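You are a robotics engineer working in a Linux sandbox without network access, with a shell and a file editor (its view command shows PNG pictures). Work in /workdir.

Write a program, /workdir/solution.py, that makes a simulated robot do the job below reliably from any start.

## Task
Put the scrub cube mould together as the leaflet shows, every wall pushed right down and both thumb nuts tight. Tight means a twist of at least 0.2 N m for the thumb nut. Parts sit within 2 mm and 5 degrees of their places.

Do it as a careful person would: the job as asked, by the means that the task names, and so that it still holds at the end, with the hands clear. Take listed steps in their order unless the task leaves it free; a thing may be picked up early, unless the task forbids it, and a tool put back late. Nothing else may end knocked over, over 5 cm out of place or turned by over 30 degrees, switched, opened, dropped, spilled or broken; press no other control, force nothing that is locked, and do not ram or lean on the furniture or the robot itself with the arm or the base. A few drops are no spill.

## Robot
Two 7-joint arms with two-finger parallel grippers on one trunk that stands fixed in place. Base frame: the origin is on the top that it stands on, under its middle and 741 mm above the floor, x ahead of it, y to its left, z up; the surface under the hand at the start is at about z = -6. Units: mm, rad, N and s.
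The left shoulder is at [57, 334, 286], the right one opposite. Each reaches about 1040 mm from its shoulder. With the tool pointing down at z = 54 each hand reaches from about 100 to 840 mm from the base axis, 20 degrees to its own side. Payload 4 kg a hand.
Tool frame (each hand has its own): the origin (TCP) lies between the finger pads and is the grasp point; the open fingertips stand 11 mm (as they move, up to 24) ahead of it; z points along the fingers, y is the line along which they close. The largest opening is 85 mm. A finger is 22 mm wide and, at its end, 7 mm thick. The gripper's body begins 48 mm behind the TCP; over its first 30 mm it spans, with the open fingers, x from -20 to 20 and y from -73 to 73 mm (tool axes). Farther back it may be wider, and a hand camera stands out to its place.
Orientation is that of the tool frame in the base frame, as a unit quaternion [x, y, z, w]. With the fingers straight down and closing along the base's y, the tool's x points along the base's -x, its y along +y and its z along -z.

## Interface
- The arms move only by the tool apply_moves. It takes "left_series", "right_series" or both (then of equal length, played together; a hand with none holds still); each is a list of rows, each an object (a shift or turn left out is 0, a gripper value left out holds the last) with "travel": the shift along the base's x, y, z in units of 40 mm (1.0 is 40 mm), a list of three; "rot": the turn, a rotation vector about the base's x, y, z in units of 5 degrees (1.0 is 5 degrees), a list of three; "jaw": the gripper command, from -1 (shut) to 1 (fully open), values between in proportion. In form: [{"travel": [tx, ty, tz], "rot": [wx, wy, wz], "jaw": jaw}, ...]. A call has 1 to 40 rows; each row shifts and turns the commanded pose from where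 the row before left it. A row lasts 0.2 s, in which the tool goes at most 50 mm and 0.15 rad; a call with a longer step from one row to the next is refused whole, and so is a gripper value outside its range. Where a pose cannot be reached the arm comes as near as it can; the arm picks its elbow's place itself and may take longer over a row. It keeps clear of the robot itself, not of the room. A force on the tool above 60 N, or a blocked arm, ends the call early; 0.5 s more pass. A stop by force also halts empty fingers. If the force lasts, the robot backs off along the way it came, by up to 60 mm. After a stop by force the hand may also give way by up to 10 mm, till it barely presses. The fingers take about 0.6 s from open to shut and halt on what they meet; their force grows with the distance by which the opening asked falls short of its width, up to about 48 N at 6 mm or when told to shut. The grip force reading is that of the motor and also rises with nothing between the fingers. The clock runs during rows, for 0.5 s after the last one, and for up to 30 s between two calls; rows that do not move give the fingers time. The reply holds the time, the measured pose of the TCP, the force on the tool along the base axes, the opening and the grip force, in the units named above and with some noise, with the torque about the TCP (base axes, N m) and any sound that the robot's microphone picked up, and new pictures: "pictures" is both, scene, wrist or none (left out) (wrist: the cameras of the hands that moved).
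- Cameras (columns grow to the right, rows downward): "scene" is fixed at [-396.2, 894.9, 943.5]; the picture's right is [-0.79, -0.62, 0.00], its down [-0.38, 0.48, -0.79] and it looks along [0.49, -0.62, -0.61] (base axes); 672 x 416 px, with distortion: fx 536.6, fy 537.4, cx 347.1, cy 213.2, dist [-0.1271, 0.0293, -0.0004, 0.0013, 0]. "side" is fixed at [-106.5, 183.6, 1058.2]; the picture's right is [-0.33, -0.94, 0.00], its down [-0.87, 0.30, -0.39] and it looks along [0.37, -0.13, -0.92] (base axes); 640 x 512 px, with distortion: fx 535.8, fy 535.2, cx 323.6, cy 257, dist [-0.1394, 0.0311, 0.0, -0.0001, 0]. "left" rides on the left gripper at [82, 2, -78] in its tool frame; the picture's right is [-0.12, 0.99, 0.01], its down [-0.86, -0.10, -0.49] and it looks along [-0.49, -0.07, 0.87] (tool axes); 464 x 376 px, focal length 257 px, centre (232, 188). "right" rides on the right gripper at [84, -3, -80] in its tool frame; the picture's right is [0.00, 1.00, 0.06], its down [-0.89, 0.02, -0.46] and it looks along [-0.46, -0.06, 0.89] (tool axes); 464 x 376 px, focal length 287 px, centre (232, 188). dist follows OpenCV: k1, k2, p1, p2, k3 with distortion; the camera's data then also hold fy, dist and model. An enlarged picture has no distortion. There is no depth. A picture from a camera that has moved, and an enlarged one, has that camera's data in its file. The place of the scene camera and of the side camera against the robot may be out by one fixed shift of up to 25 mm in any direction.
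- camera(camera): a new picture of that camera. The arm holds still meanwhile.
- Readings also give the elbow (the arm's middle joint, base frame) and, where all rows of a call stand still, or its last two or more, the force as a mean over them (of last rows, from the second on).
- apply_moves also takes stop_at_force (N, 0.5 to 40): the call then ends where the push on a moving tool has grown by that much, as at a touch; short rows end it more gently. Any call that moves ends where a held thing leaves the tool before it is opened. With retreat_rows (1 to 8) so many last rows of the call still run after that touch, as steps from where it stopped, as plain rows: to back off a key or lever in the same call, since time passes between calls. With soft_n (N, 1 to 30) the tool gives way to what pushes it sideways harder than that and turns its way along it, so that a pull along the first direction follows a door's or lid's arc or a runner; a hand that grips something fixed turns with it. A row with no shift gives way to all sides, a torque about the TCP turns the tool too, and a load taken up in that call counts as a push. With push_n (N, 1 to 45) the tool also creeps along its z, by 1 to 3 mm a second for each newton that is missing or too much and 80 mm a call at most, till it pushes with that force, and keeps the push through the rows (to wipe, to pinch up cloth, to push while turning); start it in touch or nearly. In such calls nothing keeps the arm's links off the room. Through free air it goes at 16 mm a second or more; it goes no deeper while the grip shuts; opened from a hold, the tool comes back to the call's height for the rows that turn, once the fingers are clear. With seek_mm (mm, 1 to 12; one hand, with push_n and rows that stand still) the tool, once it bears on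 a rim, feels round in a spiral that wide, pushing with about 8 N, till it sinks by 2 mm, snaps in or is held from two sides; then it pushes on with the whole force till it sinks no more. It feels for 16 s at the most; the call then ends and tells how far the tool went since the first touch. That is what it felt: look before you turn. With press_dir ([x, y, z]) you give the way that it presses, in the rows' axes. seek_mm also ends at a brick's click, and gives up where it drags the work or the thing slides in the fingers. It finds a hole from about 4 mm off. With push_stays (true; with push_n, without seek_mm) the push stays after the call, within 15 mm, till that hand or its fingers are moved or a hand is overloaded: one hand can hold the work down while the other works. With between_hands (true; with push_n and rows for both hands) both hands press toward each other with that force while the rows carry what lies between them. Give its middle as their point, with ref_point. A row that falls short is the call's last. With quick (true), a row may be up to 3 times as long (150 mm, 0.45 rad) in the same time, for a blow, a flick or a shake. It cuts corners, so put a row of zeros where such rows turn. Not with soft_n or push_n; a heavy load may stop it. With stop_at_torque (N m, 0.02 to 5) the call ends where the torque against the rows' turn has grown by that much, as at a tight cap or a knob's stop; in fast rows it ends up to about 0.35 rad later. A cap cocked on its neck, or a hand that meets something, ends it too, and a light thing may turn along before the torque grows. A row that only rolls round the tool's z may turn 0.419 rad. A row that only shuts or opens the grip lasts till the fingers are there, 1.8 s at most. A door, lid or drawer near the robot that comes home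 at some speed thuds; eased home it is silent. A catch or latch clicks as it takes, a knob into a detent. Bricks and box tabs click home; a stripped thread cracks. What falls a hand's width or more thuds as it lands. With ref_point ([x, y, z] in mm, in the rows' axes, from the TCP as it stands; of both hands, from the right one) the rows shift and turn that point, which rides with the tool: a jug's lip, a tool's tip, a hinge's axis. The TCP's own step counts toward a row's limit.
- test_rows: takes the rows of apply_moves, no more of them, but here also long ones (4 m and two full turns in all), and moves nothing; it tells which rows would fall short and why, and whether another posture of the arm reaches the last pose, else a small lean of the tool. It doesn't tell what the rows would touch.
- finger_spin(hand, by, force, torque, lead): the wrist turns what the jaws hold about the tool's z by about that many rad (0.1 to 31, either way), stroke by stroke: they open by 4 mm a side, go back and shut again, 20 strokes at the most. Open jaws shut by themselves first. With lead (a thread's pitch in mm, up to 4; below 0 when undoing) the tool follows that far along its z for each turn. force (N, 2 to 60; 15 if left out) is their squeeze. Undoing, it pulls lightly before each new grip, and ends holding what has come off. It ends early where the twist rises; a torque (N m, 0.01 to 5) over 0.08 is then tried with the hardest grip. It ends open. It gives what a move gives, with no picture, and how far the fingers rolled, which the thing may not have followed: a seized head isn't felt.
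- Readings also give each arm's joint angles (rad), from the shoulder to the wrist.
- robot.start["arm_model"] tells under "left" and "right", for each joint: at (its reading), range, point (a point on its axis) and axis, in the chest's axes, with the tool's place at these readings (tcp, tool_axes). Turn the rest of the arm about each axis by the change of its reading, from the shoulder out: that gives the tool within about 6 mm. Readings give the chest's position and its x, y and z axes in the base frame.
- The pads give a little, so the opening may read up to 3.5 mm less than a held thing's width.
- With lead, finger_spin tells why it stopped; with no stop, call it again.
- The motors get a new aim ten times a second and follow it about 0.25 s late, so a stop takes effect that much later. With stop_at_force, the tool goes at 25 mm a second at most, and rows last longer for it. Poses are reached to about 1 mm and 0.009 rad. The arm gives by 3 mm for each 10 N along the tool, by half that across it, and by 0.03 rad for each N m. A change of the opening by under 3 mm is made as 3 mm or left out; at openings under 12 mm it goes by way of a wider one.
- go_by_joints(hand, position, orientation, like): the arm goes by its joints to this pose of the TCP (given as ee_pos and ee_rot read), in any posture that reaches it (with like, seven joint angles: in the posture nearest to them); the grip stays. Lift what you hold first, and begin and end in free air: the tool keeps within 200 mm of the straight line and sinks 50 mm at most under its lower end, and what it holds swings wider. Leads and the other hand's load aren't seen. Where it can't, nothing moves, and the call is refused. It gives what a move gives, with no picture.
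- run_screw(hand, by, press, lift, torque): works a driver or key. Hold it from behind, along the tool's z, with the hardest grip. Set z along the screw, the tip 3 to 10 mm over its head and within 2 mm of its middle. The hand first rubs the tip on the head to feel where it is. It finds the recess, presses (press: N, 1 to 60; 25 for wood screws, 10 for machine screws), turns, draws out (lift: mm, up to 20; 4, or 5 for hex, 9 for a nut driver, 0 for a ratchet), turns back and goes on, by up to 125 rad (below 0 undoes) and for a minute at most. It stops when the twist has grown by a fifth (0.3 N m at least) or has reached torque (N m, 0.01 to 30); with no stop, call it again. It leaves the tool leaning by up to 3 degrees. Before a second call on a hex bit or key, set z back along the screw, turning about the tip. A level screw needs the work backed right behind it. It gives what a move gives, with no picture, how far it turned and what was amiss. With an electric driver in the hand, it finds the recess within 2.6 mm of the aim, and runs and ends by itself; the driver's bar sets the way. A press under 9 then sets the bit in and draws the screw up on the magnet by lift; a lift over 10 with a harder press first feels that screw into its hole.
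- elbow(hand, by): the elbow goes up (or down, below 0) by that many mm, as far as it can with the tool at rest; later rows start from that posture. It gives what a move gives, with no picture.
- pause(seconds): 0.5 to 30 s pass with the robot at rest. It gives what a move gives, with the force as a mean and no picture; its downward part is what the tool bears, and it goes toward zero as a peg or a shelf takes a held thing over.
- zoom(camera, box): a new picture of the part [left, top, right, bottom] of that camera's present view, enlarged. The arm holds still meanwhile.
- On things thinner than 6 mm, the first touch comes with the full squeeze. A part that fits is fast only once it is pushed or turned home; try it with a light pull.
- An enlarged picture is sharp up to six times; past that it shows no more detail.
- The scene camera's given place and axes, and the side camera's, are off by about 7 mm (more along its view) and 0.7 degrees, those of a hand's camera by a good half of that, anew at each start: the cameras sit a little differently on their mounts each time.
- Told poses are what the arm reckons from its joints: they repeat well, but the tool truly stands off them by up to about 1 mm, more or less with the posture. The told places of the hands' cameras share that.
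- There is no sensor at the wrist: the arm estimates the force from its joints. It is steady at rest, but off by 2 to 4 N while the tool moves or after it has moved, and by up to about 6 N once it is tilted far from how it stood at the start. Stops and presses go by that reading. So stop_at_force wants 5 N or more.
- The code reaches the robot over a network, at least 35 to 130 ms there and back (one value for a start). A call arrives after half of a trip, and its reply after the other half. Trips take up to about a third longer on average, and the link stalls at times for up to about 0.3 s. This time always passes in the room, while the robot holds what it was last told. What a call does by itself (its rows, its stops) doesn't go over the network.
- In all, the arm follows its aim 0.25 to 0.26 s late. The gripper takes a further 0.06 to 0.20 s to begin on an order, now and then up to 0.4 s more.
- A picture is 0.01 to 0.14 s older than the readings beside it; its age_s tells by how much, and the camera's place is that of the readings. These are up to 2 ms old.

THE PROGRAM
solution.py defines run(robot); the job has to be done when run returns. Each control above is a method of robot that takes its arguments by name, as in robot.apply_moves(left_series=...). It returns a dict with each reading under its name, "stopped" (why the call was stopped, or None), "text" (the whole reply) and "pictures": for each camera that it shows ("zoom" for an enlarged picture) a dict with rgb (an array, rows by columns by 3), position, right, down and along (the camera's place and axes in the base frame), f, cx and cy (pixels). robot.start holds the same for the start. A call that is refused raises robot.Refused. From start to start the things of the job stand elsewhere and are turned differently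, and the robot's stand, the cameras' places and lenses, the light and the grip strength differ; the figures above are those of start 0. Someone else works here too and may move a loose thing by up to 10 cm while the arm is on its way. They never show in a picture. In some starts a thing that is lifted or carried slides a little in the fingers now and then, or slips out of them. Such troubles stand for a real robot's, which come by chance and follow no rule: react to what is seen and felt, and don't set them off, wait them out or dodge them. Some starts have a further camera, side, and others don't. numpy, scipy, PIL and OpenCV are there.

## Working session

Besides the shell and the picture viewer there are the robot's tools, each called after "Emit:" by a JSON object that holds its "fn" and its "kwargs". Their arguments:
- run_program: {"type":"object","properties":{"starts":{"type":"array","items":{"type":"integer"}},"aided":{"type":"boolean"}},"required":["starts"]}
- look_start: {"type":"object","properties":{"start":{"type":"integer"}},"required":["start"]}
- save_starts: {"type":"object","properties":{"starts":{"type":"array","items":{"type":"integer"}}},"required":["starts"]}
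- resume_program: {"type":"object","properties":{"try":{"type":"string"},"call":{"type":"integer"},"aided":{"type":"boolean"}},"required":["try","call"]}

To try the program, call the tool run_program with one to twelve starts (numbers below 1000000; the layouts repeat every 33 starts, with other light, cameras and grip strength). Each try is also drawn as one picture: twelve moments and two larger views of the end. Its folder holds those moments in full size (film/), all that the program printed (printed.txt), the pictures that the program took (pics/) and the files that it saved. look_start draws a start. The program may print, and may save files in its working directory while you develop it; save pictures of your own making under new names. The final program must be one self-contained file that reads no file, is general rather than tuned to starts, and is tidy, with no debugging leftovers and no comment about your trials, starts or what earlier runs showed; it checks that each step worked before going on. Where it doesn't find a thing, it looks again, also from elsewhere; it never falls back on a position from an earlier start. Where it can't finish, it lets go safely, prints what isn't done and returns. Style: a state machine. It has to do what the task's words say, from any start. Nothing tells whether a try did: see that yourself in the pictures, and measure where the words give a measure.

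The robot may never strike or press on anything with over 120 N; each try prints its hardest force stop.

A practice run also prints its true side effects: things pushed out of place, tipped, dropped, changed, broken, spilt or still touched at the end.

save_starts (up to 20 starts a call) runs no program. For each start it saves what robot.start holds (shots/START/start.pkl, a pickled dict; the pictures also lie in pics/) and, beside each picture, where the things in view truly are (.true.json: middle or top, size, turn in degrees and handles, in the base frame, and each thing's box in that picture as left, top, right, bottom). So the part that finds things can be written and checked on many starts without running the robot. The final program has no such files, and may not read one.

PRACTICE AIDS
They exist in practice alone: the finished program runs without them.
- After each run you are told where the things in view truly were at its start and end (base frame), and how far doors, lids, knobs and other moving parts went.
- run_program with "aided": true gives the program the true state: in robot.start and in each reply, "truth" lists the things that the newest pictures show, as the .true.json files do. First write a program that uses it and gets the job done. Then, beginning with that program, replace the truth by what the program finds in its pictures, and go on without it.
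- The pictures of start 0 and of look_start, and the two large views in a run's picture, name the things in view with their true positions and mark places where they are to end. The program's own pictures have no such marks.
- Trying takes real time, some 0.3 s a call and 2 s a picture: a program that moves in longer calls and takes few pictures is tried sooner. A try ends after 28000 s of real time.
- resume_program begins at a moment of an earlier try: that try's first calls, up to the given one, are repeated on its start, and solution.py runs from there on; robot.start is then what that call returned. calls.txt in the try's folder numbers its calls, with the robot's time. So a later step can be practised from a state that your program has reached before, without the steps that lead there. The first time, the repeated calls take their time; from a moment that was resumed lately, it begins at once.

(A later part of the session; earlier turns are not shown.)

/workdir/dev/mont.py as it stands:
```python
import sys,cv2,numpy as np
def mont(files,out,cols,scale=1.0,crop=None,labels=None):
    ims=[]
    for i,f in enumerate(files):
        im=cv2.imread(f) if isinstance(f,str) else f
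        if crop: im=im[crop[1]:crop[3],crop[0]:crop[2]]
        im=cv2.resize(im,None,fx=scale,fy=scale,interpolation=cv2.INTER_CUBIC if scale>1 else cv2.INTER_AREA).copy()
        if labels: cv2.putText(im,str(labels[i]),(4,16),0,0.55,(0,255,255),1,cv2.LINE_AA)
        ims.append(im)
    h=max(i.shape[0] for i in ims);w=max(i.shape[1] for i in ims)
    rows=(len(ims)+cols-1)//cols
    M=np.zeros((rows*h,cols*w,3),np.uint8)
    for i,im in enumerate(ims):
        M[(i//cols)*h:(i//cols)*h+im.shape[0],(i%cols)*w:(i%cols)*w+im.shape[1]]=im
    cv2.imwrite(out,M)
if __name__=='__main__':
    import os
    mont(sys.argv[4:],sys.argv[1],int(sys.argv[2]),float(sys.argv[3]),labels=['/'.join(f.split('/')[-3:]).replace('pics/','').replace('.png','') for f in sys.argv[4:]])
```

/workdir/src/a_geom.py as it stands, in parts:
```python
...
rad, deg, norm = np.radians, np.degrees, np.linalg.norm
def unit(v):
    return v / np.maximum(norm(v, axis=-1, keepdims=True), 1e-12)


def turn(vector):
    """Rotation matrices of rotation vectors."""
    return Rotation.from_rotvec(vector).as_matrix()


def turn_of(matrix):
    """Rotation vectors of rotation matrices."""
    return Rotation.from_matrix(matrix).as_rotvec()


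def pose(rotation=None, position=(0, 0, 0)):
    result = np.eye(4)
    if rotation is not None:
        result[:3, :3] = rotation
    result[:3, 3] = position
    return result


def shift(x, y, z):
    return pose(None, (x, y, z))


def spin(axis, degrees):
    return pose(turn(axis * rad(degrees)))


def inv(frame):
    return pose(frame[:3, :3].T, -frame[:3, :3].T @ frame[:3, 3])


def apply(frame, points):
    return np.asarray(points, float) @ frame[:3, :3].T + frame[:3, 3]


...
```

Emit:
{"fn": "run_program", "kwargs": {"starts": [0], "aided": true}}

```text
start 0: the program ran to its end; ended at 167 s after 83 calls; force stops 0; side effects: none; picture: runs/004_start0/film.png
truly, at the start (base frame, mm): mould base middle [208.0, 40.0, 28.0], turned -108.0 degrees; side wall middle [368.0, 427.0, 23.0], turned 87.0 degrees; long divider middle [314.0, 427.0, 23.0], turned 85.0 degrees; side wall middle [410.0, 425.0, 23.0], turned 87.0 degrees; cross divider middle [230.0, -133.0, 27.0], turned 168.0 degrees; cross divider middle [223.0, -176.0, 27.0], turned 167.0 degrees; cross divider middle [220.0, -201.0, 27.0], turned 173.0 degrees; end wall middle [213.0, -258.0, 20.0], turned 173.0 degrees; end wall middle [231.0, -381.0, 1.0], turned 127.0 degrees; thumb nut middle [280.0, 458.0, 9.0], turned 165.0 degrees; thumb nut middle [264.0, 304.0, 1.0], turned 81.0 degrees; mould leaflet middle [536.0, -22.0, 126.0], turned -90.0 degrees; wall board middle [340.0, 428.0, 2.0], turned -93.0 degrees; divider board middle [218.0, -220.0, 12.0], turned -97.0 degrees; lilac sampler box left lid wing middle [515.0, 300.0, 660.0], turned to 0.0 degrees (shut 90.0, open 0.0); lilac sampler box left back ear middle [498.0, 220.0, 660.0], turned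 to 0.0 degrees (shut 90.0, open 0.0)
truly, at the end (base frame, mm): mould base middle [208.0, 40.0, 28.0], turned -108.0 degrees; side wall middle [368.0, 427.0, 23.0], turned 87.0 degrees; long divider middle [314.0, 427.0, 23.0], turned 85.0 degrees; side wall middle [410.0, 425.0, 23.0], turned 87.0 degrees; cross divider middle [230.0, -133.0, 27.0], turned 168.0 degrees; cross divider middle [223.0, -176.0, 27.0], turned 167.0 degrees; cross divider middle [220.0, -201.0, 27.0], turned 173.0 degrees; end wall middle [213.0, -258.0, 20.0], turned 173.0 degrees; end wall middle [231.0, -381.0, 1.0], turned 127.0 degrees; thumb nut middle [280.0, 458.0, 9.0], turned 165.0 degrees; thumb nut middle [212.0, 300.0, 1.0], turned 79.0 degrees; wall board middle [340.0, 428.0, 2.0], turned -93.0 degrees; mould leaflet middle [536.0, -22.0, 126.0], turned -90.0 degrees; washcloth middle [356.0, 636.0, 12.0], its own corners [[254.0, 650.0, -3.0], [341.0, 581.0, -3.0], [522.0, 661.0, -3.0], [316.0, 739.0, -1.0]], 38% lying open
truly, parts that move: lilac sampler box left lid wing turns from 90 (shut) to 0 (open) degrees: 0 at the start, 0 to 0 on the way, 0 at the end; lilac sampler box left back ear turns from 90 (shut) to 0 (open) degrees: 0 at the start, 0 to 0 on the way, 0 at the end
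6  0.02 -0.09] None [0.7, -0.7, 2.9] 85.1
   dq [ 0.02 -0.    0.02  0.01 -0.02 -0.01  0.02] [ 1.16  0.57 -0.    1.78  0.    0.79 -2.52] [ True] 1.9
joints left t 143.0 [197.86 -94.7  110.  ] err [ 0.24 -0.3   0.  ] [-0.26 -0.01 -0.05] None [-1.5, -1.7, 1.4] 85.1
   dq [-0.06  0.   -0.08  0.    0.06 -0.   -0.06] [ 1.25  0.56 -0.    1.79  0.    0.79  2.76] [ True] 10.7
joints left t 148.8 [330. 170. 150.] err [ 0.1 -0.3  0. ] [-0.16 -0.16 -0.16] None [-0.8, -2.3, 2.9] 85.1
   dq [ 0.01 -0.    0.02  0.   -0.01 -0.01  0.01] [ 0.53  0.25  0.    2.16 -0.    0.73  1.04] [ True] 4.1
refused it found no way there; nothing moved [[ 0.33  0.42 -0.    2.58  0.    0.15  1.24]] [False]
joints left t 152.9 [309. 304.  50.] err [-0.4 -0.2 -0.3] [-0.11  0.23  0.  ] None [-0.9, -1.5, 3.5] 85.1
   dq [-0.    0.    0.   -0.   -0.01  0.    0.01] [ 0.1   0.44 -0.    2.47  0.    0.23 -0.1 ] [ True] 3.0
joints left t 154.9 [350. 200. 100.] err [-0.3 -0.2  0.1] [0.11 0.11 0.  ] None [-1.0, -0.5, 2.4] 85.1
   dq [-0.  0. -0. -0.  0.  0. -0.] [ 0.42  0.37  0.    2.22 -0.    0.55 -0.42] [ True] 1.3
go left t 156.6 [349.7 199.8 100.1] err [0.1 0.2 0.2] [-0.11 -0.    0.  ] None [-0.6, -0.7, 2.2] 85.1
go left t 158.7 [349.8 200.  100.3] err [ 0.   0.  -0.1] [0. 0. 0.] None [-0.6, -0.7, 2.3] 60.5
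go left t 160.9 [349.8 200.  100.2] err [0. 0. 0.] [0. 0. 0.] None [-0.6, -0.6, 2.3] 40.3
go left t 163.0 [349.8 200.  100.2] err [0. 0. 0.] [0. 0. 0.] None [-0.6, -0.7, 2.3] 20.3
go left t 164.9 [349.8 200.  100.2] err [ 0.   0.  -0.1] [0. 0. 0.] None [-0.7, -0.6, 2.2] 12.5
go left t 167.1 [349.8 200.  100.1] err [0. 0. 0.] [0. 0. 0.] None [-0.7, -0.7, 2.3] 0.0
clock: 167.1
left_ee_pos: [349.8, 200.0, 100.1]
left_ee_rot: [1.0, 0.0, -0.001, 0.0]
left_force: [-0.7, -0.7, 2.3]
left_mean force: [-0.71, -0.66, 2.22]
left_wrist_torque: [0.0, 0.01, -0.1]
left_gripper_width: 0.0
left_finger_force: 34.6
left_joint angles: [0.415, 0.375, -0.002, 2.217, 0.002, 0.552, -0.419]
left_elbow: [203.1, 273.1, 676.9]
right_ee_pos: [299.7, -599.7, 249.8]
right_ee_rot: [0.809, 0.588, 0.0, 0.0]
right_force: [1.2, 2.2, -1.3]
right_mean force: [1.28, 2.17, -1.37]
right_wrist_torque: [-0.18, 0.28, -0.09]
right_gripper_width: 85.1
right_finger_force: 0.0
right_joint angles: [-0.829, 0.188, 0.023, 1.843, -0.005, 1.11, 2.112]
right_elbow: [108.9, -392.0, 699.1]
left joints allow a turn about the tool's z of: [4.887, -4.014]
chest position: [-0.0, -0.0, 285.6]
chest axes: [[1.0, 0.0, 0.0], [0.0, 1.0, 0.0], [0.0, 0.0, 1.0]]
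```

```bash
cd /workdir; R=$(ls -d runs/* | tail -1); echo $R; cut -c1-170 $R/printed.txt | head -70
```

```text
runs/004_start0
go left t 2.3 [350. 450. 250.] err [ 0.7 -0.4  0.5] [ 0.11 -0.11  0.  ] None [-1.8, -2.8, 1.3] 85.1
go right t 3.7 [ 330. -200.  250.] err [ 0.1 -0.6 -0.5] [-0.11 -0.11  0.  ] None [2.0, 0.9, -0.8] 85.1
joints right t 8.2 [198.49  43.09 110.  ] err [ 0.11  0.31 -0.3 ] [-0.08  0.24  0.05] None [1.4, 0.7, -0.4] 85.1
   dq [-0.04  0.   -0.05 -0.    0.03  0.   -0.03] [ 1.21  0.48  0.    1.96 -0.    0.71  1.62] [ True] 3.0
joints right t 11.6 [203.46  48.91 110.  ] err [-0.06  0.09 -0.3 ] [0.12 0.2  0.07] None [0.1, -1.4, 2.7] 85.1
   dq [-0.02  0.   -0.02 -0.    0.01 -0.   -0.01] [ 1.21  0.49  0.    1.93 -0.    0.72  0.84] [ True] 2.0
joints right t 14.9 [211.09  49.51 110.  ] err [ 0.11 -0.11  0.  ] [0.19 0.13 0.18] None [1.2, 2.4, -0.4] 85.1
   dq [-0.   -0.   -0.    0.   -0.   -0.    0.01] [ 1.19  0.5   0.    1.92 -0.    0.72  0.07] [ True] 1.9
joints right t 18.3 [216.91  44.54 110.  ] err [-0.01 -0.54  0.  ] [ 0.14 -0.08 -0.07] None [2.4, 0.4, 0.2] 85.1
   dq [ 0.01 -0.    0.01  0.01 -0.01 -0.    0.01] [ 1.17  0.49  0.    1.93 -0.    0.72 -0.7 ] [ True] 2.1
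joints right t 21.7 [217.51  36.91 110.  ] err [ 0.49  0.29 -0.2 ] [ 0.21 -0.15 -0.06] None [1.9, 0.7, -1.2] 85.1
   dq [ 0.01 -0.    0.02  0.   -0.01 -0.01  0.01] [ 1.16  0.48  0.    1.95 -0.    0.71 -1.48] [ True] 2.0
joints right t 25.5 [211.42  30.6  110.  ] err [-0.02  0.3  -0.1 ] [-0.09  0.07  0.2 ] None [1.3, 2.2, -1.7] 85.1
   dq [ 0.03  0.    0.04 -0.   -0.03  0.    0.03] [ 1.17  0.47  0.    1.98 -0.    0.69 -2.39] [ True] 2.4
joints right t 33.5 [254.35 182.66  60.  ] err [ 0.35  0.14 -0.3 ] [ 0.02 -0.09 -0.25] None [0.2, 2.2, 0.8] 85.1
   dq [-0.01 -0.   -0.03  0.01  0.03 -0.   -0.02] [1.22 1.26 0.   0.59 0.02 1.82 0.04] [ True] 5.2
joints right t 38.1 [ 300. -100.  200.] err [ 0.2 -0.2  0.1] [-0.03 -0.16  0.02] None [1.1, -0.5, -1.4] 85.1
   dq [-0.02 -0.   -0.02 -0.    0.01 -0.   -0.01] [ 0.76  0.19  0.    2.02 -0.    0.93  0.5 ] [ True] 3.6
joints right t 43.5 [ 300. -600.  250.] err [-0.6  0.1 -0.3] [ 0.07 -0.09  0.02] None [1.2, 2.0, -1.4] 85.1
   dq [ 0.02 -0.    0.02  0.   -0.01 -0.    0.01] [-0.85  0.19  0.    1.84 -0.    1.11  2.1 ] [ True] 4.4
joints left t 58.1 [374.   451.98 110.  ] err [-0.4   0.02 -0.4 ] [-0.1   0.06  0.25] None [-0.5, -2.1, 2.7] 85.1
   dq [-0.02  0.   -0.03  0.    0.02 -0.   -0.02] [-0.37  0.38  0.    2.15 -0.    0.61 -1.72] [ True] 10.9
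joints left t 62.1 [404.   451.98 110.  ] err [0.   0.12 0.1 ] [0.14 0.21 0.1 ] None [-2.4, -1.7, 1.7] 85.1
   dq [ 0.01  0.    0.02 -0.   -0.01  0.    0.  ] [-0.34  0.43  0.    2.06 -0.    0.65 -0.7 ] [ True] 2.8
joints left t 65.8 [419. 426. 110.] err [-0.1 -0.2 -0.3] [-0.   -0.11  0.23] None [-3.1, 0.0, 3.3] 85.1
   dq [-0.02 -0.   -0.02  0.    0.02 -0.   -0.02] [-0.27  0.44  0.    2.04 -0.    0.66  0.27] [ True] 2.4
joints left t 69.5 [404.   400.02 110.  ] err [ 0.   -0.12 -0.2 ] [-0.04  0.16  0.1 ] None [-0.2, -1.4, 3.1] 85.1
   dq [-0.03  0.   -0.04 -0.    0.03  0.   -0.03] [-0.2   0.4   0.    2.1  -0.    0.63  1.25] [ True] 2.3
joints left t 73.4 [374.   400.02 110.  ] err [ 0.2  -0.62 -0.3 ] [ 0.02 -0.26  0.  ] None [0.1, -1.8, 1.5] 85.1
   dq [-0.05  0.   -0.06  0.    0.04 -0.   -0.04] [-0.22  0.35  0.    2.19 -0.    0.59  2.32] [ True] 2.6
joints left t 80.5 [479.9  421.34  70.  ] err [-0.1  -0.44 -0.3 ] [ 0.11 -0.16 -0.2 ] None [-2.9, -1.4, 3.6] 85.1
   dq [ 0.01 -0.    0.01  0.   -0.01 -0.01  0.01] [-0.15  0.87  0.    1.42  0.09  1.28  0.16] [ True] 4.6
joints left t 86.0 [400. 400. 150.] err [ 0.4 -0.4 -0.1] [0.08 0.24 0.16] None [-0.3, -1.0, 1.4] 85.1
   dq [-0.03  0.01 -0.05 -0.01  0.02  0.   -0.03] [-0.21  0.31  0.    2.06 -0.    0.77  1.78] [ True] 3.6
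joints left t 90.9 [324. 427. 110.] err [0.  0.1 0.1] [ 0.    0.   -0.11] None [-0.3, -0.6, 3.0] 85.1
   dq [ 0.   -0.    0.   -0.   -0.    0.    0.01] [-0.36  0.29  0.    2.31 -0.    0.54  0.36] [ True] 3.6
joints left t 94.7 [319.   435.66 110.  ] err [ 0.1  -0.06 -0.3 ] [ 0.06 -0.1   0.  ] None [-2.0, -0.8, 3.0] 85.1
   dq [-0.    0.   -0.    0.    0.   -0.   -0.01] [-0.39  0.29  0.    2.32 -0.    0.54 -0.65] [ True] 2.5
joints left t 98.6 [309.   435.66 110.  ] err [ 0.1  -0.16  0.2 ] [ 0.14 -0.21 -0.1 ] None [-0.2, -0.7, 1.7] 85.1
   dq [-0.01 -0.   -0.01  0.    0.01 -0.   -0.01] [-0.41  0.27  0.    2.34 -0.    0.53 -1.69] [ True] 2.5
joints left t 103.0 [300.   0. 200.] err [ 0.  -0.6 -0.3] [0.32 0.   0.32] None [0.5, 0.0, 2.9] 85.1
   dq [-0.01  0.   -0.01 -0.    0.01  0.   -0.02] [ 0.94  0.35  0.    1.8  -0.    0.99 -2.51] [ True] 3.0
refused it found no way there; nothing moved [[ 1.36  0.88 -0.    1.13  0.    1.13  1.79]] [ True]
refused it found no way there; nothing moved [[ 1.35  0.93 -0.    1.03  0.    1.18  1.01]] [ True]
joints left t 112.3 [ 209.95 -289.81  110.  ] err [-0.45 -0.99  0.4 ] [-0.01 -0.16  0.03] None [-1.5, -0.9, 2.2] 85.1
   dq [-0.02  0.   -0.04 -0.01  0.04  0.   -0.02] [ 1.33  0.95 -0.    0.97  0.    1.21  0.36] [ True] 6.2
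joints left t 115.5 [ 229.07 -284.15  110.  ] err [ 0.13 -0.05 -0.1 ] [-0.16  0.2  -0.05] None [-1.0, 0.2, 2.9] 85.1
   dq [-0. -0. -0. -0. -0. -0.  0.] [ 1.3   0.95 -0.    0.98  0.    1.21 -0.43] [ True] 2.2
joints left t 118.8 [ 238. -265.  110.] err [ 0.5 -0.5 -0.1] [-0.23  0.    0.  ] None [-1.6, -1.4, 2.4] 85.1
   dq [ 0.01 -0.    0.02  0.   -0.02 -0.01  0.01] [ 1.28  0.91 -0.    1.07  0.    1.16 -1.28] [ True] 2.3
joints left t 122.0 [ 230.68 -247.32  110.  ] err [-0.18 -0.38  0.1 ] [-0.11 -0.04  0.03] None [-0.6, -2.8, 2.9] 85.1
   dq [ 0.01 -0.    0.03  0.   -0.02 -0.    0.01] [ 1.28  0.86 -0.    1.16  0.    1.11 -2.07] [ True] 2.1
joints left t 124.2 [ 268.3  -100.86  110.  ] err [ 0.1  -0.24  0.3 ] [-0.29  0.14 -0.12] None [-1.3, -3.3, 2.1] 85.1
   dq [-0.   -0.   -0.    0.   -0.   -0.    0.01] [ 1.12  0.62 -0.    1.68  0.    0.84 -1.82] [ True] 1.5
joints left t 127.1 [240.4  -84.09 110.  ] err [-0.2  -0.01 -0.4 ] [-0.16  0.02 -0.09] None [0.7, -0.7, 2.9] 85.1
   dq [ 0.02 -0.    0.02  0.01 -0.02 -0.01  0.02] [ 1.16  0.57 -0.    1.78  0.    0.79 -2.52] [ True] 1.9
joints left t 143.0 [197.86 -94.7  110.  ] err [ 0.24 -0.3   0.  ] [-0.26 -0.01 -0.05] None [-1.5, -1.7, 1.4] 85.1
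   dq [-0.06  0.   -0.08  0.    0.06 -0.   -0.06] [ 1.25  0.56 -0.    1.79  0.    0.79  2.76] [ True] 10.7
joints left t 148.8 [330. 170. 150.] err [ 0.1 -0.3  0. ] [-0.16 -0.16 -0.16] None [-0.8, -2.3, 2.9] 85.1
   dq [ 0.01 -0.    0.02  0.   -0.01 -0.01  0.01] [ 0.53  0.25  0.    2.16 -0.    0.73  1.04] [ True] 4.1
refused it found no way there; nothing moved [[ 0.33  0.42 -0.    2.58  0.    0.15  1.24]] [False]
joints left t 152.9 [309. 304.  50.] err [-0.4 -0.2 -0.3] [-0.11  0.23  0.  ] None [-0.9, -1.5, 3.5] 85.1
   dq [-0.    0.    0.   -0.   -0.01  0.    0.01] [ 0.1   0.44 -0.    2.47  0.    0.23 -0.1 ] [ True] 3.0
joints left t 154.9 [350. 200. 100.] err [-0.3 -0.2  0.1] [0.11 0.11 0.  ] None [-1.0, -0.5, 2.4] 85.1
   dq [-0.  0. -0. -0.  0.  0. -0.] [ 0.42  0.37  0.    2.22 -0.    0.55 -0.42] [ True] 1.3
go left t 156.6 [349.7 199.8 100.1] err [0.1 0.2 0.2] [-0.11 -0.    0.  ] None [-0.6, -0.7, 2.2] 85.1
go left t 158.7 [349.8 200.  100.3] err [ 0.   0.  -0.1] [0. 0. 0.] None [-0.6, -0.7, 2.3] 60.5
go left t 160.9 [349.8 200.  100.2] err [0. 0. 0.] [0. 0. 0.] None [-0.6, -0.6, 2.3] 40.3
go left t 163.0 [349.8 200.  100.2] err [0. 0. 0.] [0. 0. 0.] None [-0.6, -0.7, 2.3] 20.3
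go left t 164.9 [349.8 200.  100.2] err [ 0.   0.  -0.1] [0. 0. 0.] None [-0.7, -0.6, 2.2] 12.5
```

```bash
cd /workdir; cat > dev/util.py <<'E'
import sys,glob,pickle,cv2,numpy as np
sys.path.insert(0,'/workdir/src'); sys.path.insert(0,'/workdir/dev')
from mont import mont
np.set_printoptions(precision=2,suppress=True,linewidth=200)
def load(run,pat='*'):
    out=[]
    for f in sorted(glob.glob(f'/workdir/runs/{run}*/r[0-9]*_{pat}.pkl')):
        d=pickle.load(open(f,'rb')); d['name']=f.split('/')[-1][:-4]; out.append(d)
    return out
def bgr(d): return np.ascontiguousarray(d['pic']['rgb'][...,::-1])
E
cd dev; python3 - <<'E'
from util import *
L=load('004')
print([d['name'] for d in L])
S=[L[i] for i in (0,1,18,21,24,25,28,29,31,33,35,38)]
mont([bgr(d) for d in S],'/tmp/m.png',4,1.0,labels=[d['name'] for d in S])
E
```

```text
['r000_base', 'r001_base', 'r002_base', 'r003_base', 'r004_base', 'r005_base', 'r006_base', 'r007_base', 'r008_base', 'r009_base', 'r010_base', 'r011_base', 'r012_base', 'r013_base', 'r014_base', 'r015_base', 'r016_base', 'r017_base', 'r018_base', 'r019_side', 'r020_side', 'r021_side', 'r022_side', 'r023_side', 'r024_side', 'r025_long', 'r026_long', 'r027_long', 'r028_end', 'r029_end', 'r030_end', 'r031_end', 'r032_cross', 'r033_cross', 'r034_cross', 'r035_nut', 'r036_fing', 'r037_fing', 'r038_fing', 'r039_fing', 'r040_fing', 'r041_fing']
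```

View /tmp/m.png

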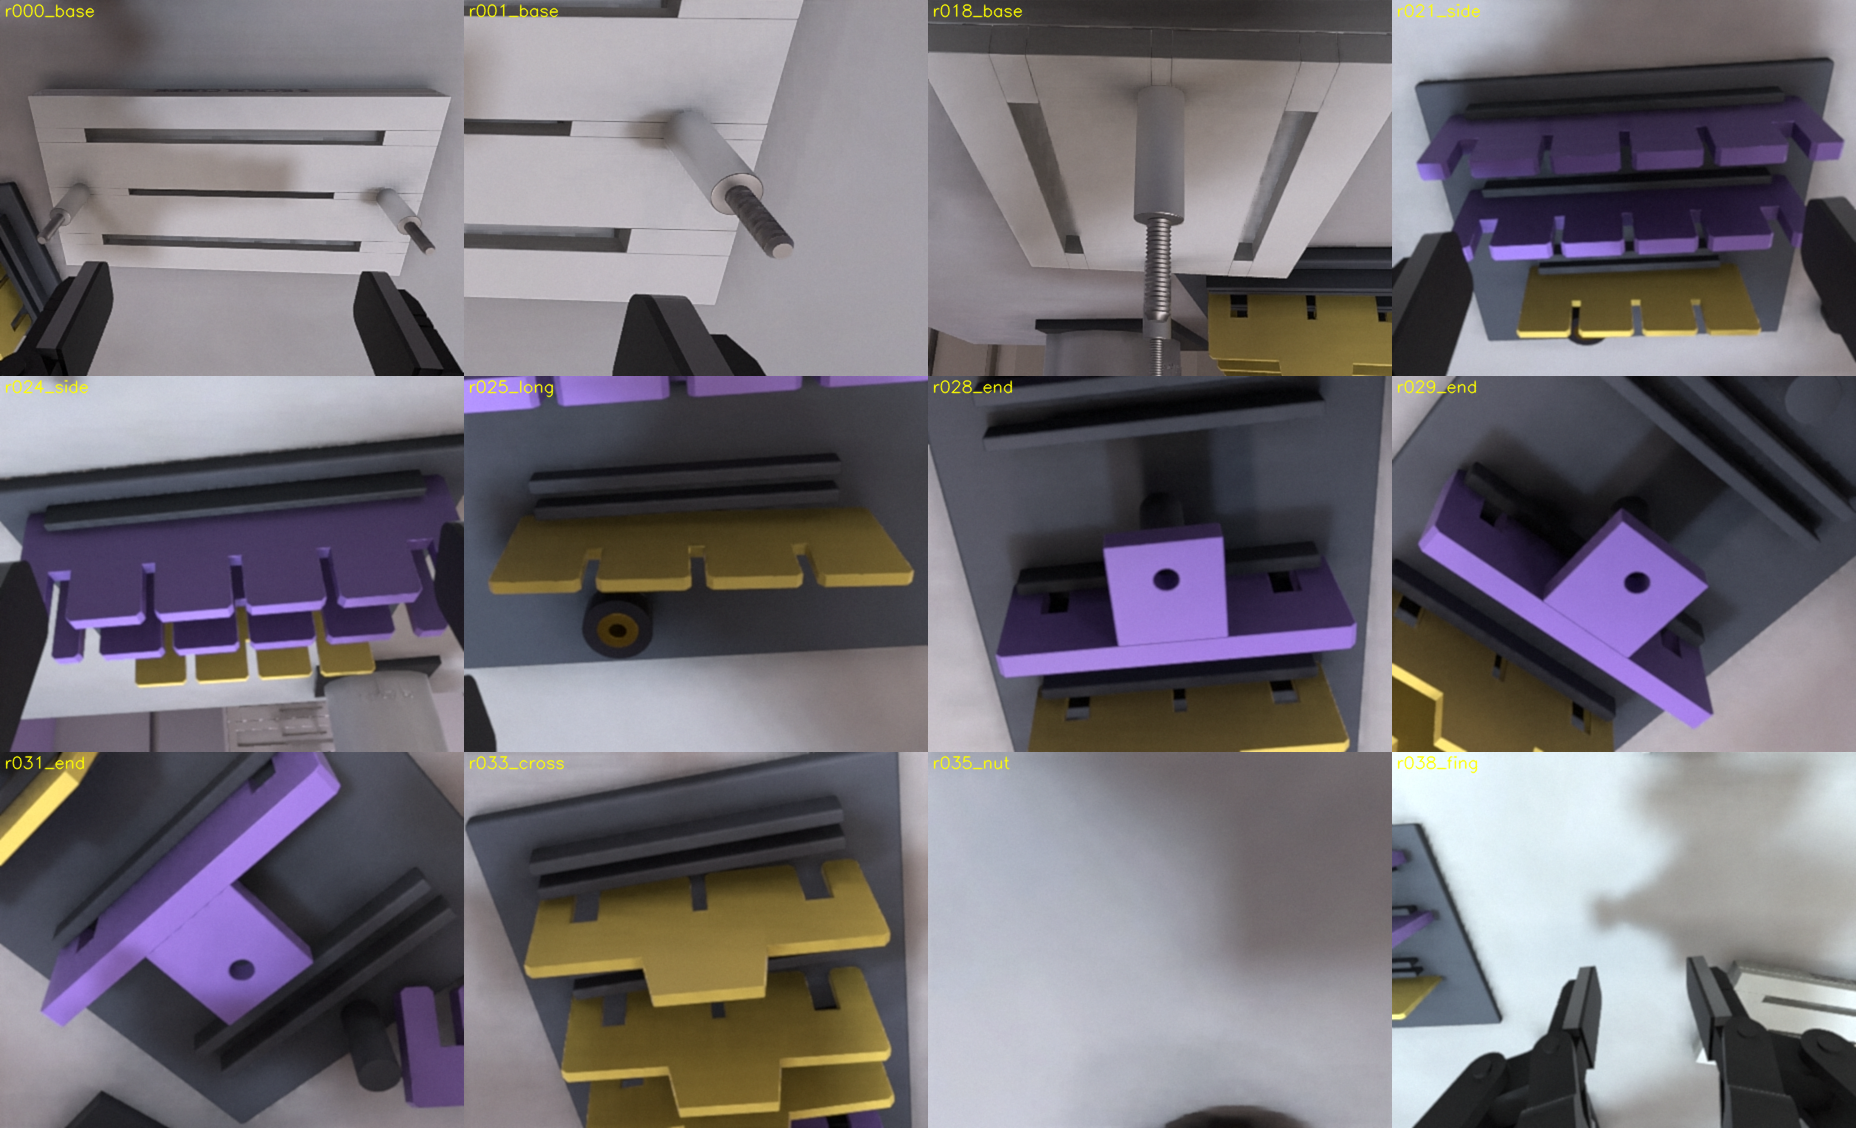

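```bash
cd /workdir; cat > src/c_shapes.py <<'E'
from b_kin import *  # DEV


# ------------------------------------------------------------------ shapes

class Shape:
    """A solid of prisms at its nominal size: faces to draw, edge points to fit, boxes to hit."""

    def __init__(self, kind, colour):
        self.kind, self.colour = kind, colour
        self.faces = []
        self.edges = np.zeros((0, 5, 3))    # point, tangent, two face normals, (round, hollow, number)
        self.boxes = np.zeros((0, 2, 3))    # lowest and highest corner

    def edge(self, a, b, first, second, round_=False, hollow=False):
        length = norm(b - a)
        count = max(1, int(length / 2.5))
        points = a + (np.arange(count)[:, None] + 0.5) / count * (b - a)
        rest = [(b - a) / length, first, second, [round_, hollow, len(self.edges)]]
        self.edges = np.concatenate([self.edges, [[point] + rest for point in points]])

    def prism(self, outline, axis, low, high, round_=False, hole=False):
        """An outline in the two other axes, drawn out along `axis` from `low` to `high`."""
        outline, way = np.array(outline, float), np.eye(3)[axis]
        under, over = np.insert(outline, axis, low, 1), np.insert(outline, axis, high, 1)
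        sense = np.sign(np.cross(under, np.roll(under, -1, 0)).sum(0) @ way) * (-1 if hole else 1)
        normals = sense * unit(np.cross(np.roll(under, -1, 0) - under, way))
        if not hole:
            self.faces += [(under, -way), (over, way)]
        for i, normal in enumerate(normals):
            j = (i + 1) % len(outline)
            self.edge(under[i], under[j], -way, normal)
            self.edge(over[i], over[j], way, normal)
            if not hole:
                blunt = round_ or normal @ normals[i - 1] > 0.5
                self.edge(under[i], over[i], normal, normals[i - 1], blunt, (under[j] - under[i]) @ normals[i - 1] > 0)
                self.faces.append((np.array([under[i], under[j], over[j], over[i]]), normal))

    def box(self, low, high):
        self.boxes = np.concatenate([self.boxes, [[low, high]]])


def rectangle(x0, x1, y0, y1):
    return [(x0, y0), (x1, y0), (x1, y1), (x0, y1)]


def circle(x, y, radius, count=24):
    angles = np.arange(count) * 2 * np.pi / count
    return np.c_[np.cos(angles), np.sin(angles)] * radius / np.cos(np.pi / count) + (x, y)
E
cat > dev/meas.py <<'E'
from util import *
from c_shapes import *
from scipy.optimize import least_squares
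def cam(p): 
    M=np.c_[p['right'],p['down'],p['along']]; u,_,v=np.linalg.svd(M); return pose(u@v,p['position'])
def tool(d): return pose(Rotation.from_quat(d['last'][d['hand']+'_ee_rot']).as_matrix(),d['last'][d['hand']+'_ee_pos'])
def d6(v): return pose(turn(np.array(v[3:6])/100),v[:3])
def proj(p,C,P):
    v=apply(inv(C),P); return v[:,:2]/v[:,2:]*p['f']+[p['cx']-OFF,p['cy']-OFF]
OFF=0.5
def hidden(P,eye,boxes,pad):
    lo=boxes[:,0]-pad;hi=boxes[:,1]+pad
    d=(eye-P)[:,None]; d=np.where(abs(d)<1e-9,1e-9,d)
    a=(lo-P[:,None])/d;b=(hi-P[:,None])/d
    t0=np.minimum(a,b).max(2);t1=np.maximum(a,b).min(2)
    return ((t0<t1)&(t1>0)&(t0<1)).any(1)
FING=np.array([[[-16,40,-60],[16,80,15]],[[-16,-80,-60],[16,-40,15]]],float)
def measure(d,C,T,s,sh,K,others=()):
    p=d['pic']; E=sh.edges; eye=apply(inv(T),C[:3,3])/s; v=unit(eye-E[:,0])
    f1=(v*E[:,2]).sum(1);f2=(v*E[:,3]).sum(1)
    ok=((f1>0)|(f2>0))&(E[:,4,1]==0)&((E[:,4,0]==0)|(f1*f2<0))&~hidden(E[:,0],eye,sh.boxes,-0.1)
    W=apply(T,E[:,0]*s); ok&=~hidden(apply(inv(tool(d)),W),apply(inv(tool(d)),C[:3,3]),FING,0)
    for To,b in others: ok&=~hidden(apply(inv(To),W),apply(inv(To),C[:3,3]),np.array(b,float),0)
    u=proj(p,C,W);t=unit(proj(p,C,apply(T,(E[:,0]+.1*E[:,1])*s))-u);n=t[:,::-1]*[1,-1]
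    ok&=(u>5).all(1)&(u<[459,371]).all(1)
    i=np.nonzero(ok)[0]
    D=u[i][:,None]-u[i][None]; close=(abs((D*n[i][:,None]).sum(2))<4.5)&(abs((D*t[i][:,None]).sum(2))<5)&(norm(E[i,0][:,None]-E[i,0][None],axis=2)>3)&(E[i,4,2][:,None]!=E[i,4,2][None])
    i=i[~close.any(1)]
    o=np.arange(-K,K+.1,.5); im=cv2.GaussianBlur(p['rgb'].astype(np.float32),(0,0),.7)
    prof=0
    for a in (-1,0,1):
        g=(u[i][:,None]+n[i][:,None]*o[:,None]+a*t[i][:,None]).astype(np.float32)
        prof=prof+cv2.remap(im,g[...,0],g[...,1],cv2.INTER_CUBIC,borderMode=cv2.BORDER_REPLICATE)/3
    G=norm(np.gradient(prof,axis=1),axis=2)*2
    pk=(G[:,1:-1]>=G[:,:-2])&(G[:,1:-1]>G[:,2:]); sc=pk*G[:,1:-1]*np.exp(-.5*(o[1:-1]/K*1.5)**2); j=sc.argmax(1)+1; r=np.arange(len(i))
    a,b,c=G[r,j-1],G[r,j],G[r,j+1]; off=o[j]+.25*(a-c)/np.minimum(a-2*b+c,-1e-6)
    g=(sc.max(1)>5)
    return i[g],(u[i]+n[i]*off[:,None])[g],n[i][g]
def fit(L,make,dims,free,T0,s,he,Ks=(20,12,8,5,3,3),others=(),fit_he=True,show=None,vs=(.3,.05)):
    x=np.r_[np.zeros(6),s*100,he,[dims[k] for k in free],np.zeros(6*len(L))]; nf=len(free); x0=x.copy()
    Cs=[cam(d['pic']) for d in L]
    def un(x): return T0@d6(x[:6]),x[6]/100,[Cs[k]@d6(x[7:13])@d6(x[13+nf+6*k:][:6]) for k in range(len(L))]
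    for it,K in enumerate(Ks):
        dims=dict(dims,**dict(zip(free,x[13:13+nf]))); sh=make(**dims); xd=x[13:13+nf].copy()
        dP=[]
        for k in free:
            for e in (1e-4,-1e-4):
                E2=make(**dict(dims,**{k:dims[k]+e})).edges
                if len(E2)==len(sh.edges): break
            dP.append((E2[:,0]-sh.edges[:,0])/e)
        dP=np.array(dP).reshape(nf,len(sh.edges),3)
        T,s_,C=un(x); M=[measure(d,C[k],T,s_,sh,K*max(1,(d['pic']['f']/500)**(1 if K>5 else 0)),others) for k,d in enumerate(L)]
        def res(x,split=False):
            T,s,C=un(x); P=apply(T,(sh.edges[:,0]+np.tensordot(x[13:13+nf]-xd,dP,1))*s)
            R=[((proj(d['pic'],C[k],P[M[k][0]])-M[k][1])*M[k][2]).sum(1) for k,d in enumerate(L)]
            if split: return R
            c=K/6; R=np.concatenate(R); R=np.sign(R)*np.sqrt(np.log1p((R/c)**2))
            return np.r_[R,(x[13+nf:].reshape(-1,6)/np.repeat(vs,3)).ravel()*3,(x[13:13+nf]-x0[13:13+nf])*(1 if it<2 else .1),(x[6:13]-x0[6:13])*(0.1 if fit_he else 100)]
        x=least_squares(res,x,max_nfev=15).x
    T,s,C=un(x); dims=dict(dims,**dict(zip(free,x[13:13+nf]))); sh=make(**dims)
    print('pose',T[:3,3],deg(turn_of(T[:3,:3])),'s',round(s,4),'he',x[7:13]); print({k:round(float(dims[k]),2) for k in free})
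    print('mad',np.array([np.median(abs(r)) for r in res(x,True)]),'views sd',x[13+nf:].reshape(-1,6).std(0))
    if show:
        ims=[]
        for k in show:
            im=cv2.resize(bgr(L[k]),None,fx=2,fy=2,interpolation=cv2.INTER_CUBIC)
            for u in proj(L[k]['pic'],C[k],apply(T,sh.edges[M[k][0],0]*s)): cv2.circle(im,tuple(np.round((u*2+.5)*16).astype(int).tolist()),20,(0,0,255),-1,cv2.LINE_AA,4)
            ims.append(im)
        mont(ims,'/tmp/m.png',2,.8)
    return T,s,x[7:13],dims,x[13+nf:].reshape(-1,6)
def base(w,th,gy,gw,gl,mw,ml,sx,sr,sh,tr,tz):
    S=Shape('base','white'); S.prism(rectangle(-115,115,-w,w),2,-th,0); S.box((-115,-w,-th),(115,w,0))
    for y,a,l in ((gy,gw,gl),(-gy,gw,gl),(0,mw,ml)): S.prism(rectangle(-l,l,y-a,y+a),2,-8,0,hole=True)
    for x in (sx,-sx):
        S.prism(circle(x,0,sr),2,-1,sh,True); S.prism(circle(x,0,tr),2,sh-1,tz,True)
        S.box((x-4,-4,0),(x+4,4,sh));S.box((x-2,-2,0),(x+2,2,tz))
    return S
if __name__=='__main__':
    L=load('004','base')
    D=dict(w=60,th=16,gy=37,gw=4.4,gl=85.5,mw=2.4,ml=63.5,sx=94.5,sr=6,sh=34,tr=3,tz=58)
    T,s,he,D,v=fit(L[0:18:3],base,D,['gy','gw','gl','mw','ml','w'],shift(208,40,9)@spin(Z,72),.926,np.zeros(6))
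    T,s,he,D,v=fit(L,base,D,list(D),T,s,he,Ks=(8,6,4,3,3),show=[0,1,8,18])
    print(v[::3])
E
cd dev; time python3 meas.py
```

```text
pose [207.43  39.07   8.52] [-0.11  0.18 73.15] s 0.9244 he [ 0.67 -2.35 -3.99  0.67 -0.01 -0.98]
{'gy': 37.03, 'gw': 4.41, 'gl': 85.41, 'mw': 2.34, 'ml': 63.34, 'w': 60.05}
mad [0.13 0.07 0.08 0.06 0.1  0.07] views sd [0.12 0.03 0.05 0.01 0.01 0.01]Traceback (most recent call last):
  File "/workdir/dev/meas.py", line 82, in <module>
    T,s,he,D,v=fit(L,base,D,list(D),T,s,he,Ks=(8,6,4,3,3),show=[0,1,8,18])
               ~~~^^^^^^^^^^^^^^^^^^^^^^^^^^^^^^^^^^^^^^^^^^^^^^^^^^^^^^^^
  File "/workdir/dev/meas.py", line 50, in fit
    dP.append((E2[:,0]-sh.edges[:,0])/e)
               ~~~~~~~^~~~~~~~~~~~~~
ValueError: operands could not be broadcast together with shapes (2652,3) (2700,3) 

real	0m3.852s
user	0m5.280s
sys	0m0.215s
```

View /tmp/m.png

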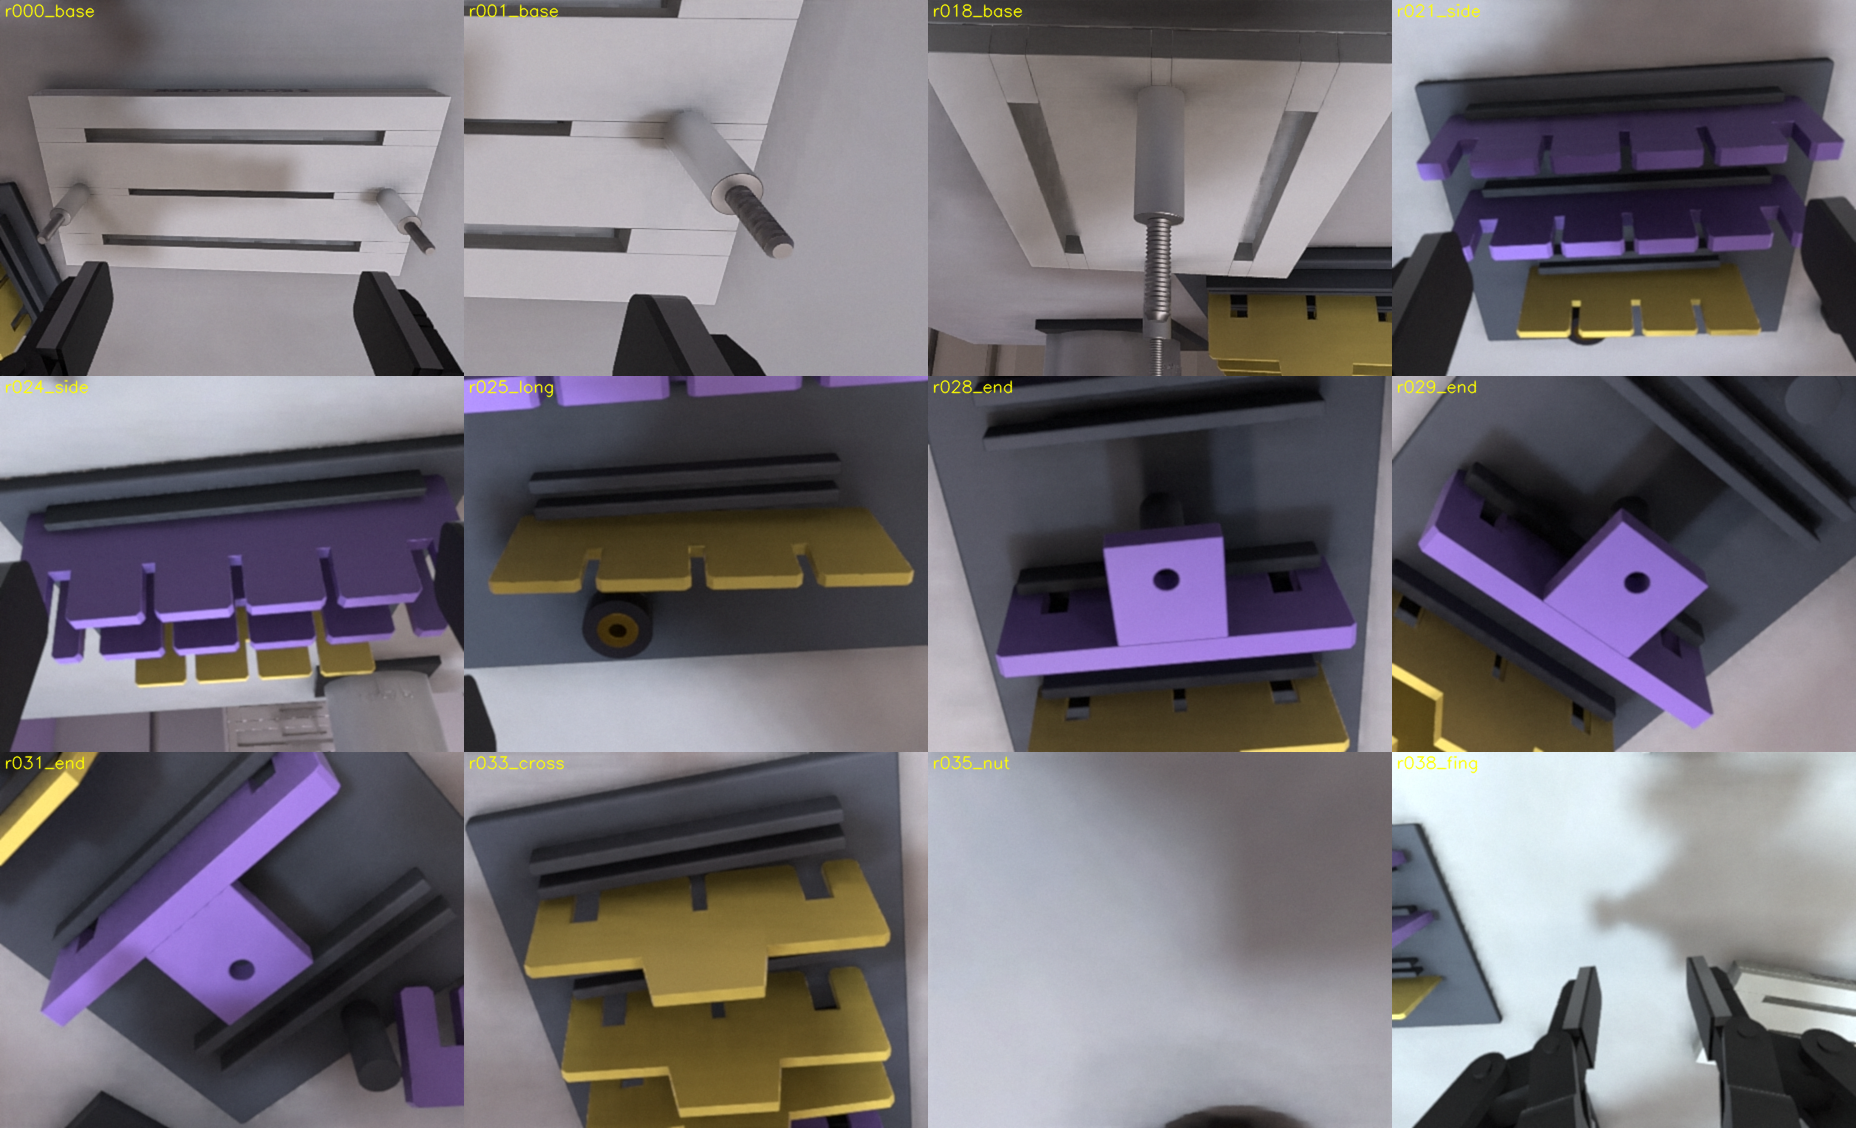

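```bash
cd /workdir/dev; rm /tmp/m.png; sed -i 's/sh=34,tr=3,tz=58/sh=33.3,tr=3,tz=58.1/' meas.py; python3 meas.py; cp /tmp/m.png /tmp/mb.png; cat > meas2.py <<'E'
from meas import *
def plate(l,t,h,notches,top,c,handle=None):
    S=Shape('p','x'); 
    e=[(-l,c),(-l+c,0)]
    for x,w,d,cc in notches:
        e+=([(x-w-cc,0),(x-w,cc)] if cc else [(x-w,0)])+[(x-w,d),(x+w,d)]+([(x+w,cc),(x+w+cc,0)] if cc else [(x+w,0)])
    e+=[(l-c,0),(l,c),(l,h-c),(l-c,h)]
    if handle: e+=[(handle[0],h),handle,(-handle[0],handle[1]),(-handle[0],h)]; S.box((-handle[0],-t,h-2),(handle[0],t,handle[1]))
    e+=[(-l+c,h),(-l,h-c)]
    e=np.array(e); d=notches[0][2]
    if top: e[:,1]=h-e[:,1]
    S.prism(e,1,-t,t)
    S.box((-l,-t,c if top else d),(l,t,h-d if top else h-c))
    xs=[-l]+[v for x,w,_,_ in notches for v in (x-w,x+w)]+[l]
    for a,b in zip(xs[::2],xs[1::2]): S.box((a,-t,c),(b,t,h-c));S.box((a+c,-t,0),(b-c,t,h))
    return S
def side(l,t,h,p,w,d,ex,ew,ed,c,cc): return plate(l,t,h,[(-ex,ew,ed,cc),(-p,w,d,cc),(0,w,d,cc),(p,w,d,cc),(ex,ew,ed,cc)],True,c)
def long_(l,t,h,p,w,d,c,cc): return plate(l,t,h,[(-p,w,d,cc),(0,w,d,cc),(p,w,d,cc)],True,c)
def cross(l,t,h,p,w,mw,d,c,cc,hw,hh): return plate(l,t,h,[(-p,w,d,cc),(0,mw,d,cc),(p,w,d,cc)],False,c,(hw,hh))
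def end(l,t,h,p,w,d,c,cc,tw,tl,tz,hy,hr):
    S=plate(l,t,h,[(-p,w,d,cc),(p,w,d,cc)],False,c); S.prism(rectangle(-tw,tw,t,tl),2,tz,h); S.box((-tw,0,tz),(tw,tl,h)); S.prism(circle(0,hy,hr),2,tz,h,True,True); return S
if __name__=='__main__':
    import shutil
    s=.9244
    D=dict(l=85,t=4,h=48,p=32.5,w=2.4,d=20,ex=69,ew=4.4,ed=20,c=1.4,cc=1.4)
    L=load('004','side'); oth=[(shift(368,427,1)@spin(Z,87),[[[-79,-5,0],[79,5,45]]]),(shift(410,425,1)@spin(Z,87),[[[-70,-10,0],[70,10,11]]])]
    T,_,he,D,v=fit(L,side,D,['p','ex'],shift(410,425,1)@spin(Z,87),s,np.zeros(6),Ks=(16,12,8,8,5,3),others=oth)
    T,_,he,D,v=fit(L,side,D,[k for k in D if k not in('l',)],T,s,he,Ks=(8,5,4,3),others=oth,show=[2,5]); shutil.copy('/tmp/m.png','/tmp/m1.png')
    D=dict(l=63,t=2,h=48,p=32.5,w=2.4,d=20,c=1.4,cc=1.4)
    fit(load('004','long'),long_,D,list(D),shift(314,427,1)@spin(Z,85),s,he,Ks=(8,6,5,4,3),fit_he=False)
    D=dict(l=53,t=2,h=40,p=37,w=4.4,mw=2.4,d=20,c=1.4,cc=1.4,hw=15,hh=56)
    fit(load('004','cross'),cross,D,list(D),shift(230,-133,1)@spin(Z,168),s,he,Ks=(8,6,5,4,3),fit_he=False,show=[0,1]); shutil.copy('/tmp/m.png','/tmp/m2.png')
    D=dict(l=53,t=4,h=40,p=37,w=4.4,d=20,c=1.4,cc=1.4,tw=16,tl=38,tz=32,hy=24,hr=3.4)
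    fit(load('004','end'),end,D,[k for k in D if k not in('h','cc')],shift(215,-243,1)@spin(Z,173),s,he,Ks=(10,8,6,5,4,3),fit_he=False,show=[0,1],others=[(shift(215,-243,1)@spin(Z,173),[[[-45,-10,0],[45,10,11]]])]); shutil.copy('/tmp/m.png','/tmp/m3.png')
    mont(['/tmp/m1.png','/tmp/m2.png','/tmp/m3.png'],'/tmp/mp.png',1,.9)
E
python3 meas2.py
```

```text
pose [207.43  39.07   9.14] [-0.11  0.18 73.21] s 0.9225 he [ 0.54 -2.08 -4.11  0.66  0.05 -1.08]
{'gy': 37.03, 'gw': 4.41, 'gl': 85.4, 'mw': 2.34, 'ml': 63.33, 'w': 60.05}
mad [0.13 0.07 0.08 0.06 0.1  0.07] views sd [0.12 0.03 0.05 0.01 0.01 0.01]
pose [207.43  39.16   0.87] [-0.13  0.14 72.27] s 0.8705 he [ 3.41 -5.39 14.87  0.87 -0.67  0.39]
{'w': 59.97, 'th': 0.01, 'gy': 37.03, 'gw': 4.41, 'gl': 85.4, 'mw': 2.34, 'ml': 63.33, 'sx': 94.02, 'sr': 5.96, 'sh': 31.96, 'tr': 2.93, 'tz': 55.86}
mad [0.1  0.1  0.16 0.07 0.11 0.18 0.06 0.06 0.14 0.06 0.08 0.17 0.06 0.1  0.1  0.08 0.13 0.1  0.1 ] views sd [0.12 0.07 0.08 0.01 0.01 0.01]
[[ 0.14  0.01 -0.08 -0.    0.01 -0.02]
 [-0.16  0.02 -0.01 -0.   -0.01  0.  ]
 [ 0.19 -0.08 -0.03  0.01  0.01  0.01]
 [-0.04 -0.11  0.14  0.01 -0.    0.  ]
 [ 0.05  0.04 -0.02  0.    0.    0.01]
 [-0.03  0.04  0.13 -0.   -0.01  0.  ]
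 [-0.18 -0.14  0.17  0.02 -0.01 -0.01]]
pose [411.33 424.67   2.8 ] [-0.19 -0.05 87.17] s 0.957 he [-0.23  4.82 -0.94 -0.05 -0.14  0.41]
{'p': 33.21, 'ex': 68.17}
mad [0.22 0.17 0.24 0.23 0.23 0.44] views sd [0.11 0.07 0.05 0.   0.01 0.  ]
pose [410.93 424.72   1.51] [-0.18 -0.07 87.24] s 0.9403 he [-0.12  4.07  4.25 -0.06 -0.07  0.33]
{'t': 4.0, 'h': 47.79, 'p': 33.17, 'w': 2.36, 'd': 20.43, 'ex': 68.19, 'ew': 4.49, 'ed': 20.15, 'c': 1.61, 'cc': 1.77}Traceback (most recent call last):
  File "/workdir/dev/meas2.py", line 28, in <module>
    T,_,he,D,v=fit(L,side,D,[k for k in D if k not in('l',)],T,s,he,Ks=(8,5,4,3),others=oth,show=[2,5]); shutil.copy('/tmp/m.png','/tmp/m1.png')
               ~~~^^^^^^^^^^^^^^^^^^^^^^^^^^^^^^^^^^^^^^^^^^^^^^^^^^^^^^^^^^^^^^^^^^^^^^^^^^^^^^^^^^^^^
  File "/workdir/dev/meas.py", line 62, in fit
    print('mad',np.array([np.median(abs(r)) for r in res(x,True)]),'views sd',x[13+nf:].reshape(-1,6).std(0))
                                                     ~~~^^^^^^^^
  File "/workdir/dev/meas.py", line 54, in res
    T,s,C=un(x); P=apply(T,(sh.edges[:,0]+np.tensordot(x[13:13+nf]-xd,dP,1))*s)
                            ~~~~~~~~~~~~~^~~~~~~~~~~~~~~~~~~~~~~~~~~~~~~~~~
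ValueError: operands could not be broadcast together with shapes (584,3) (588,3) 
```

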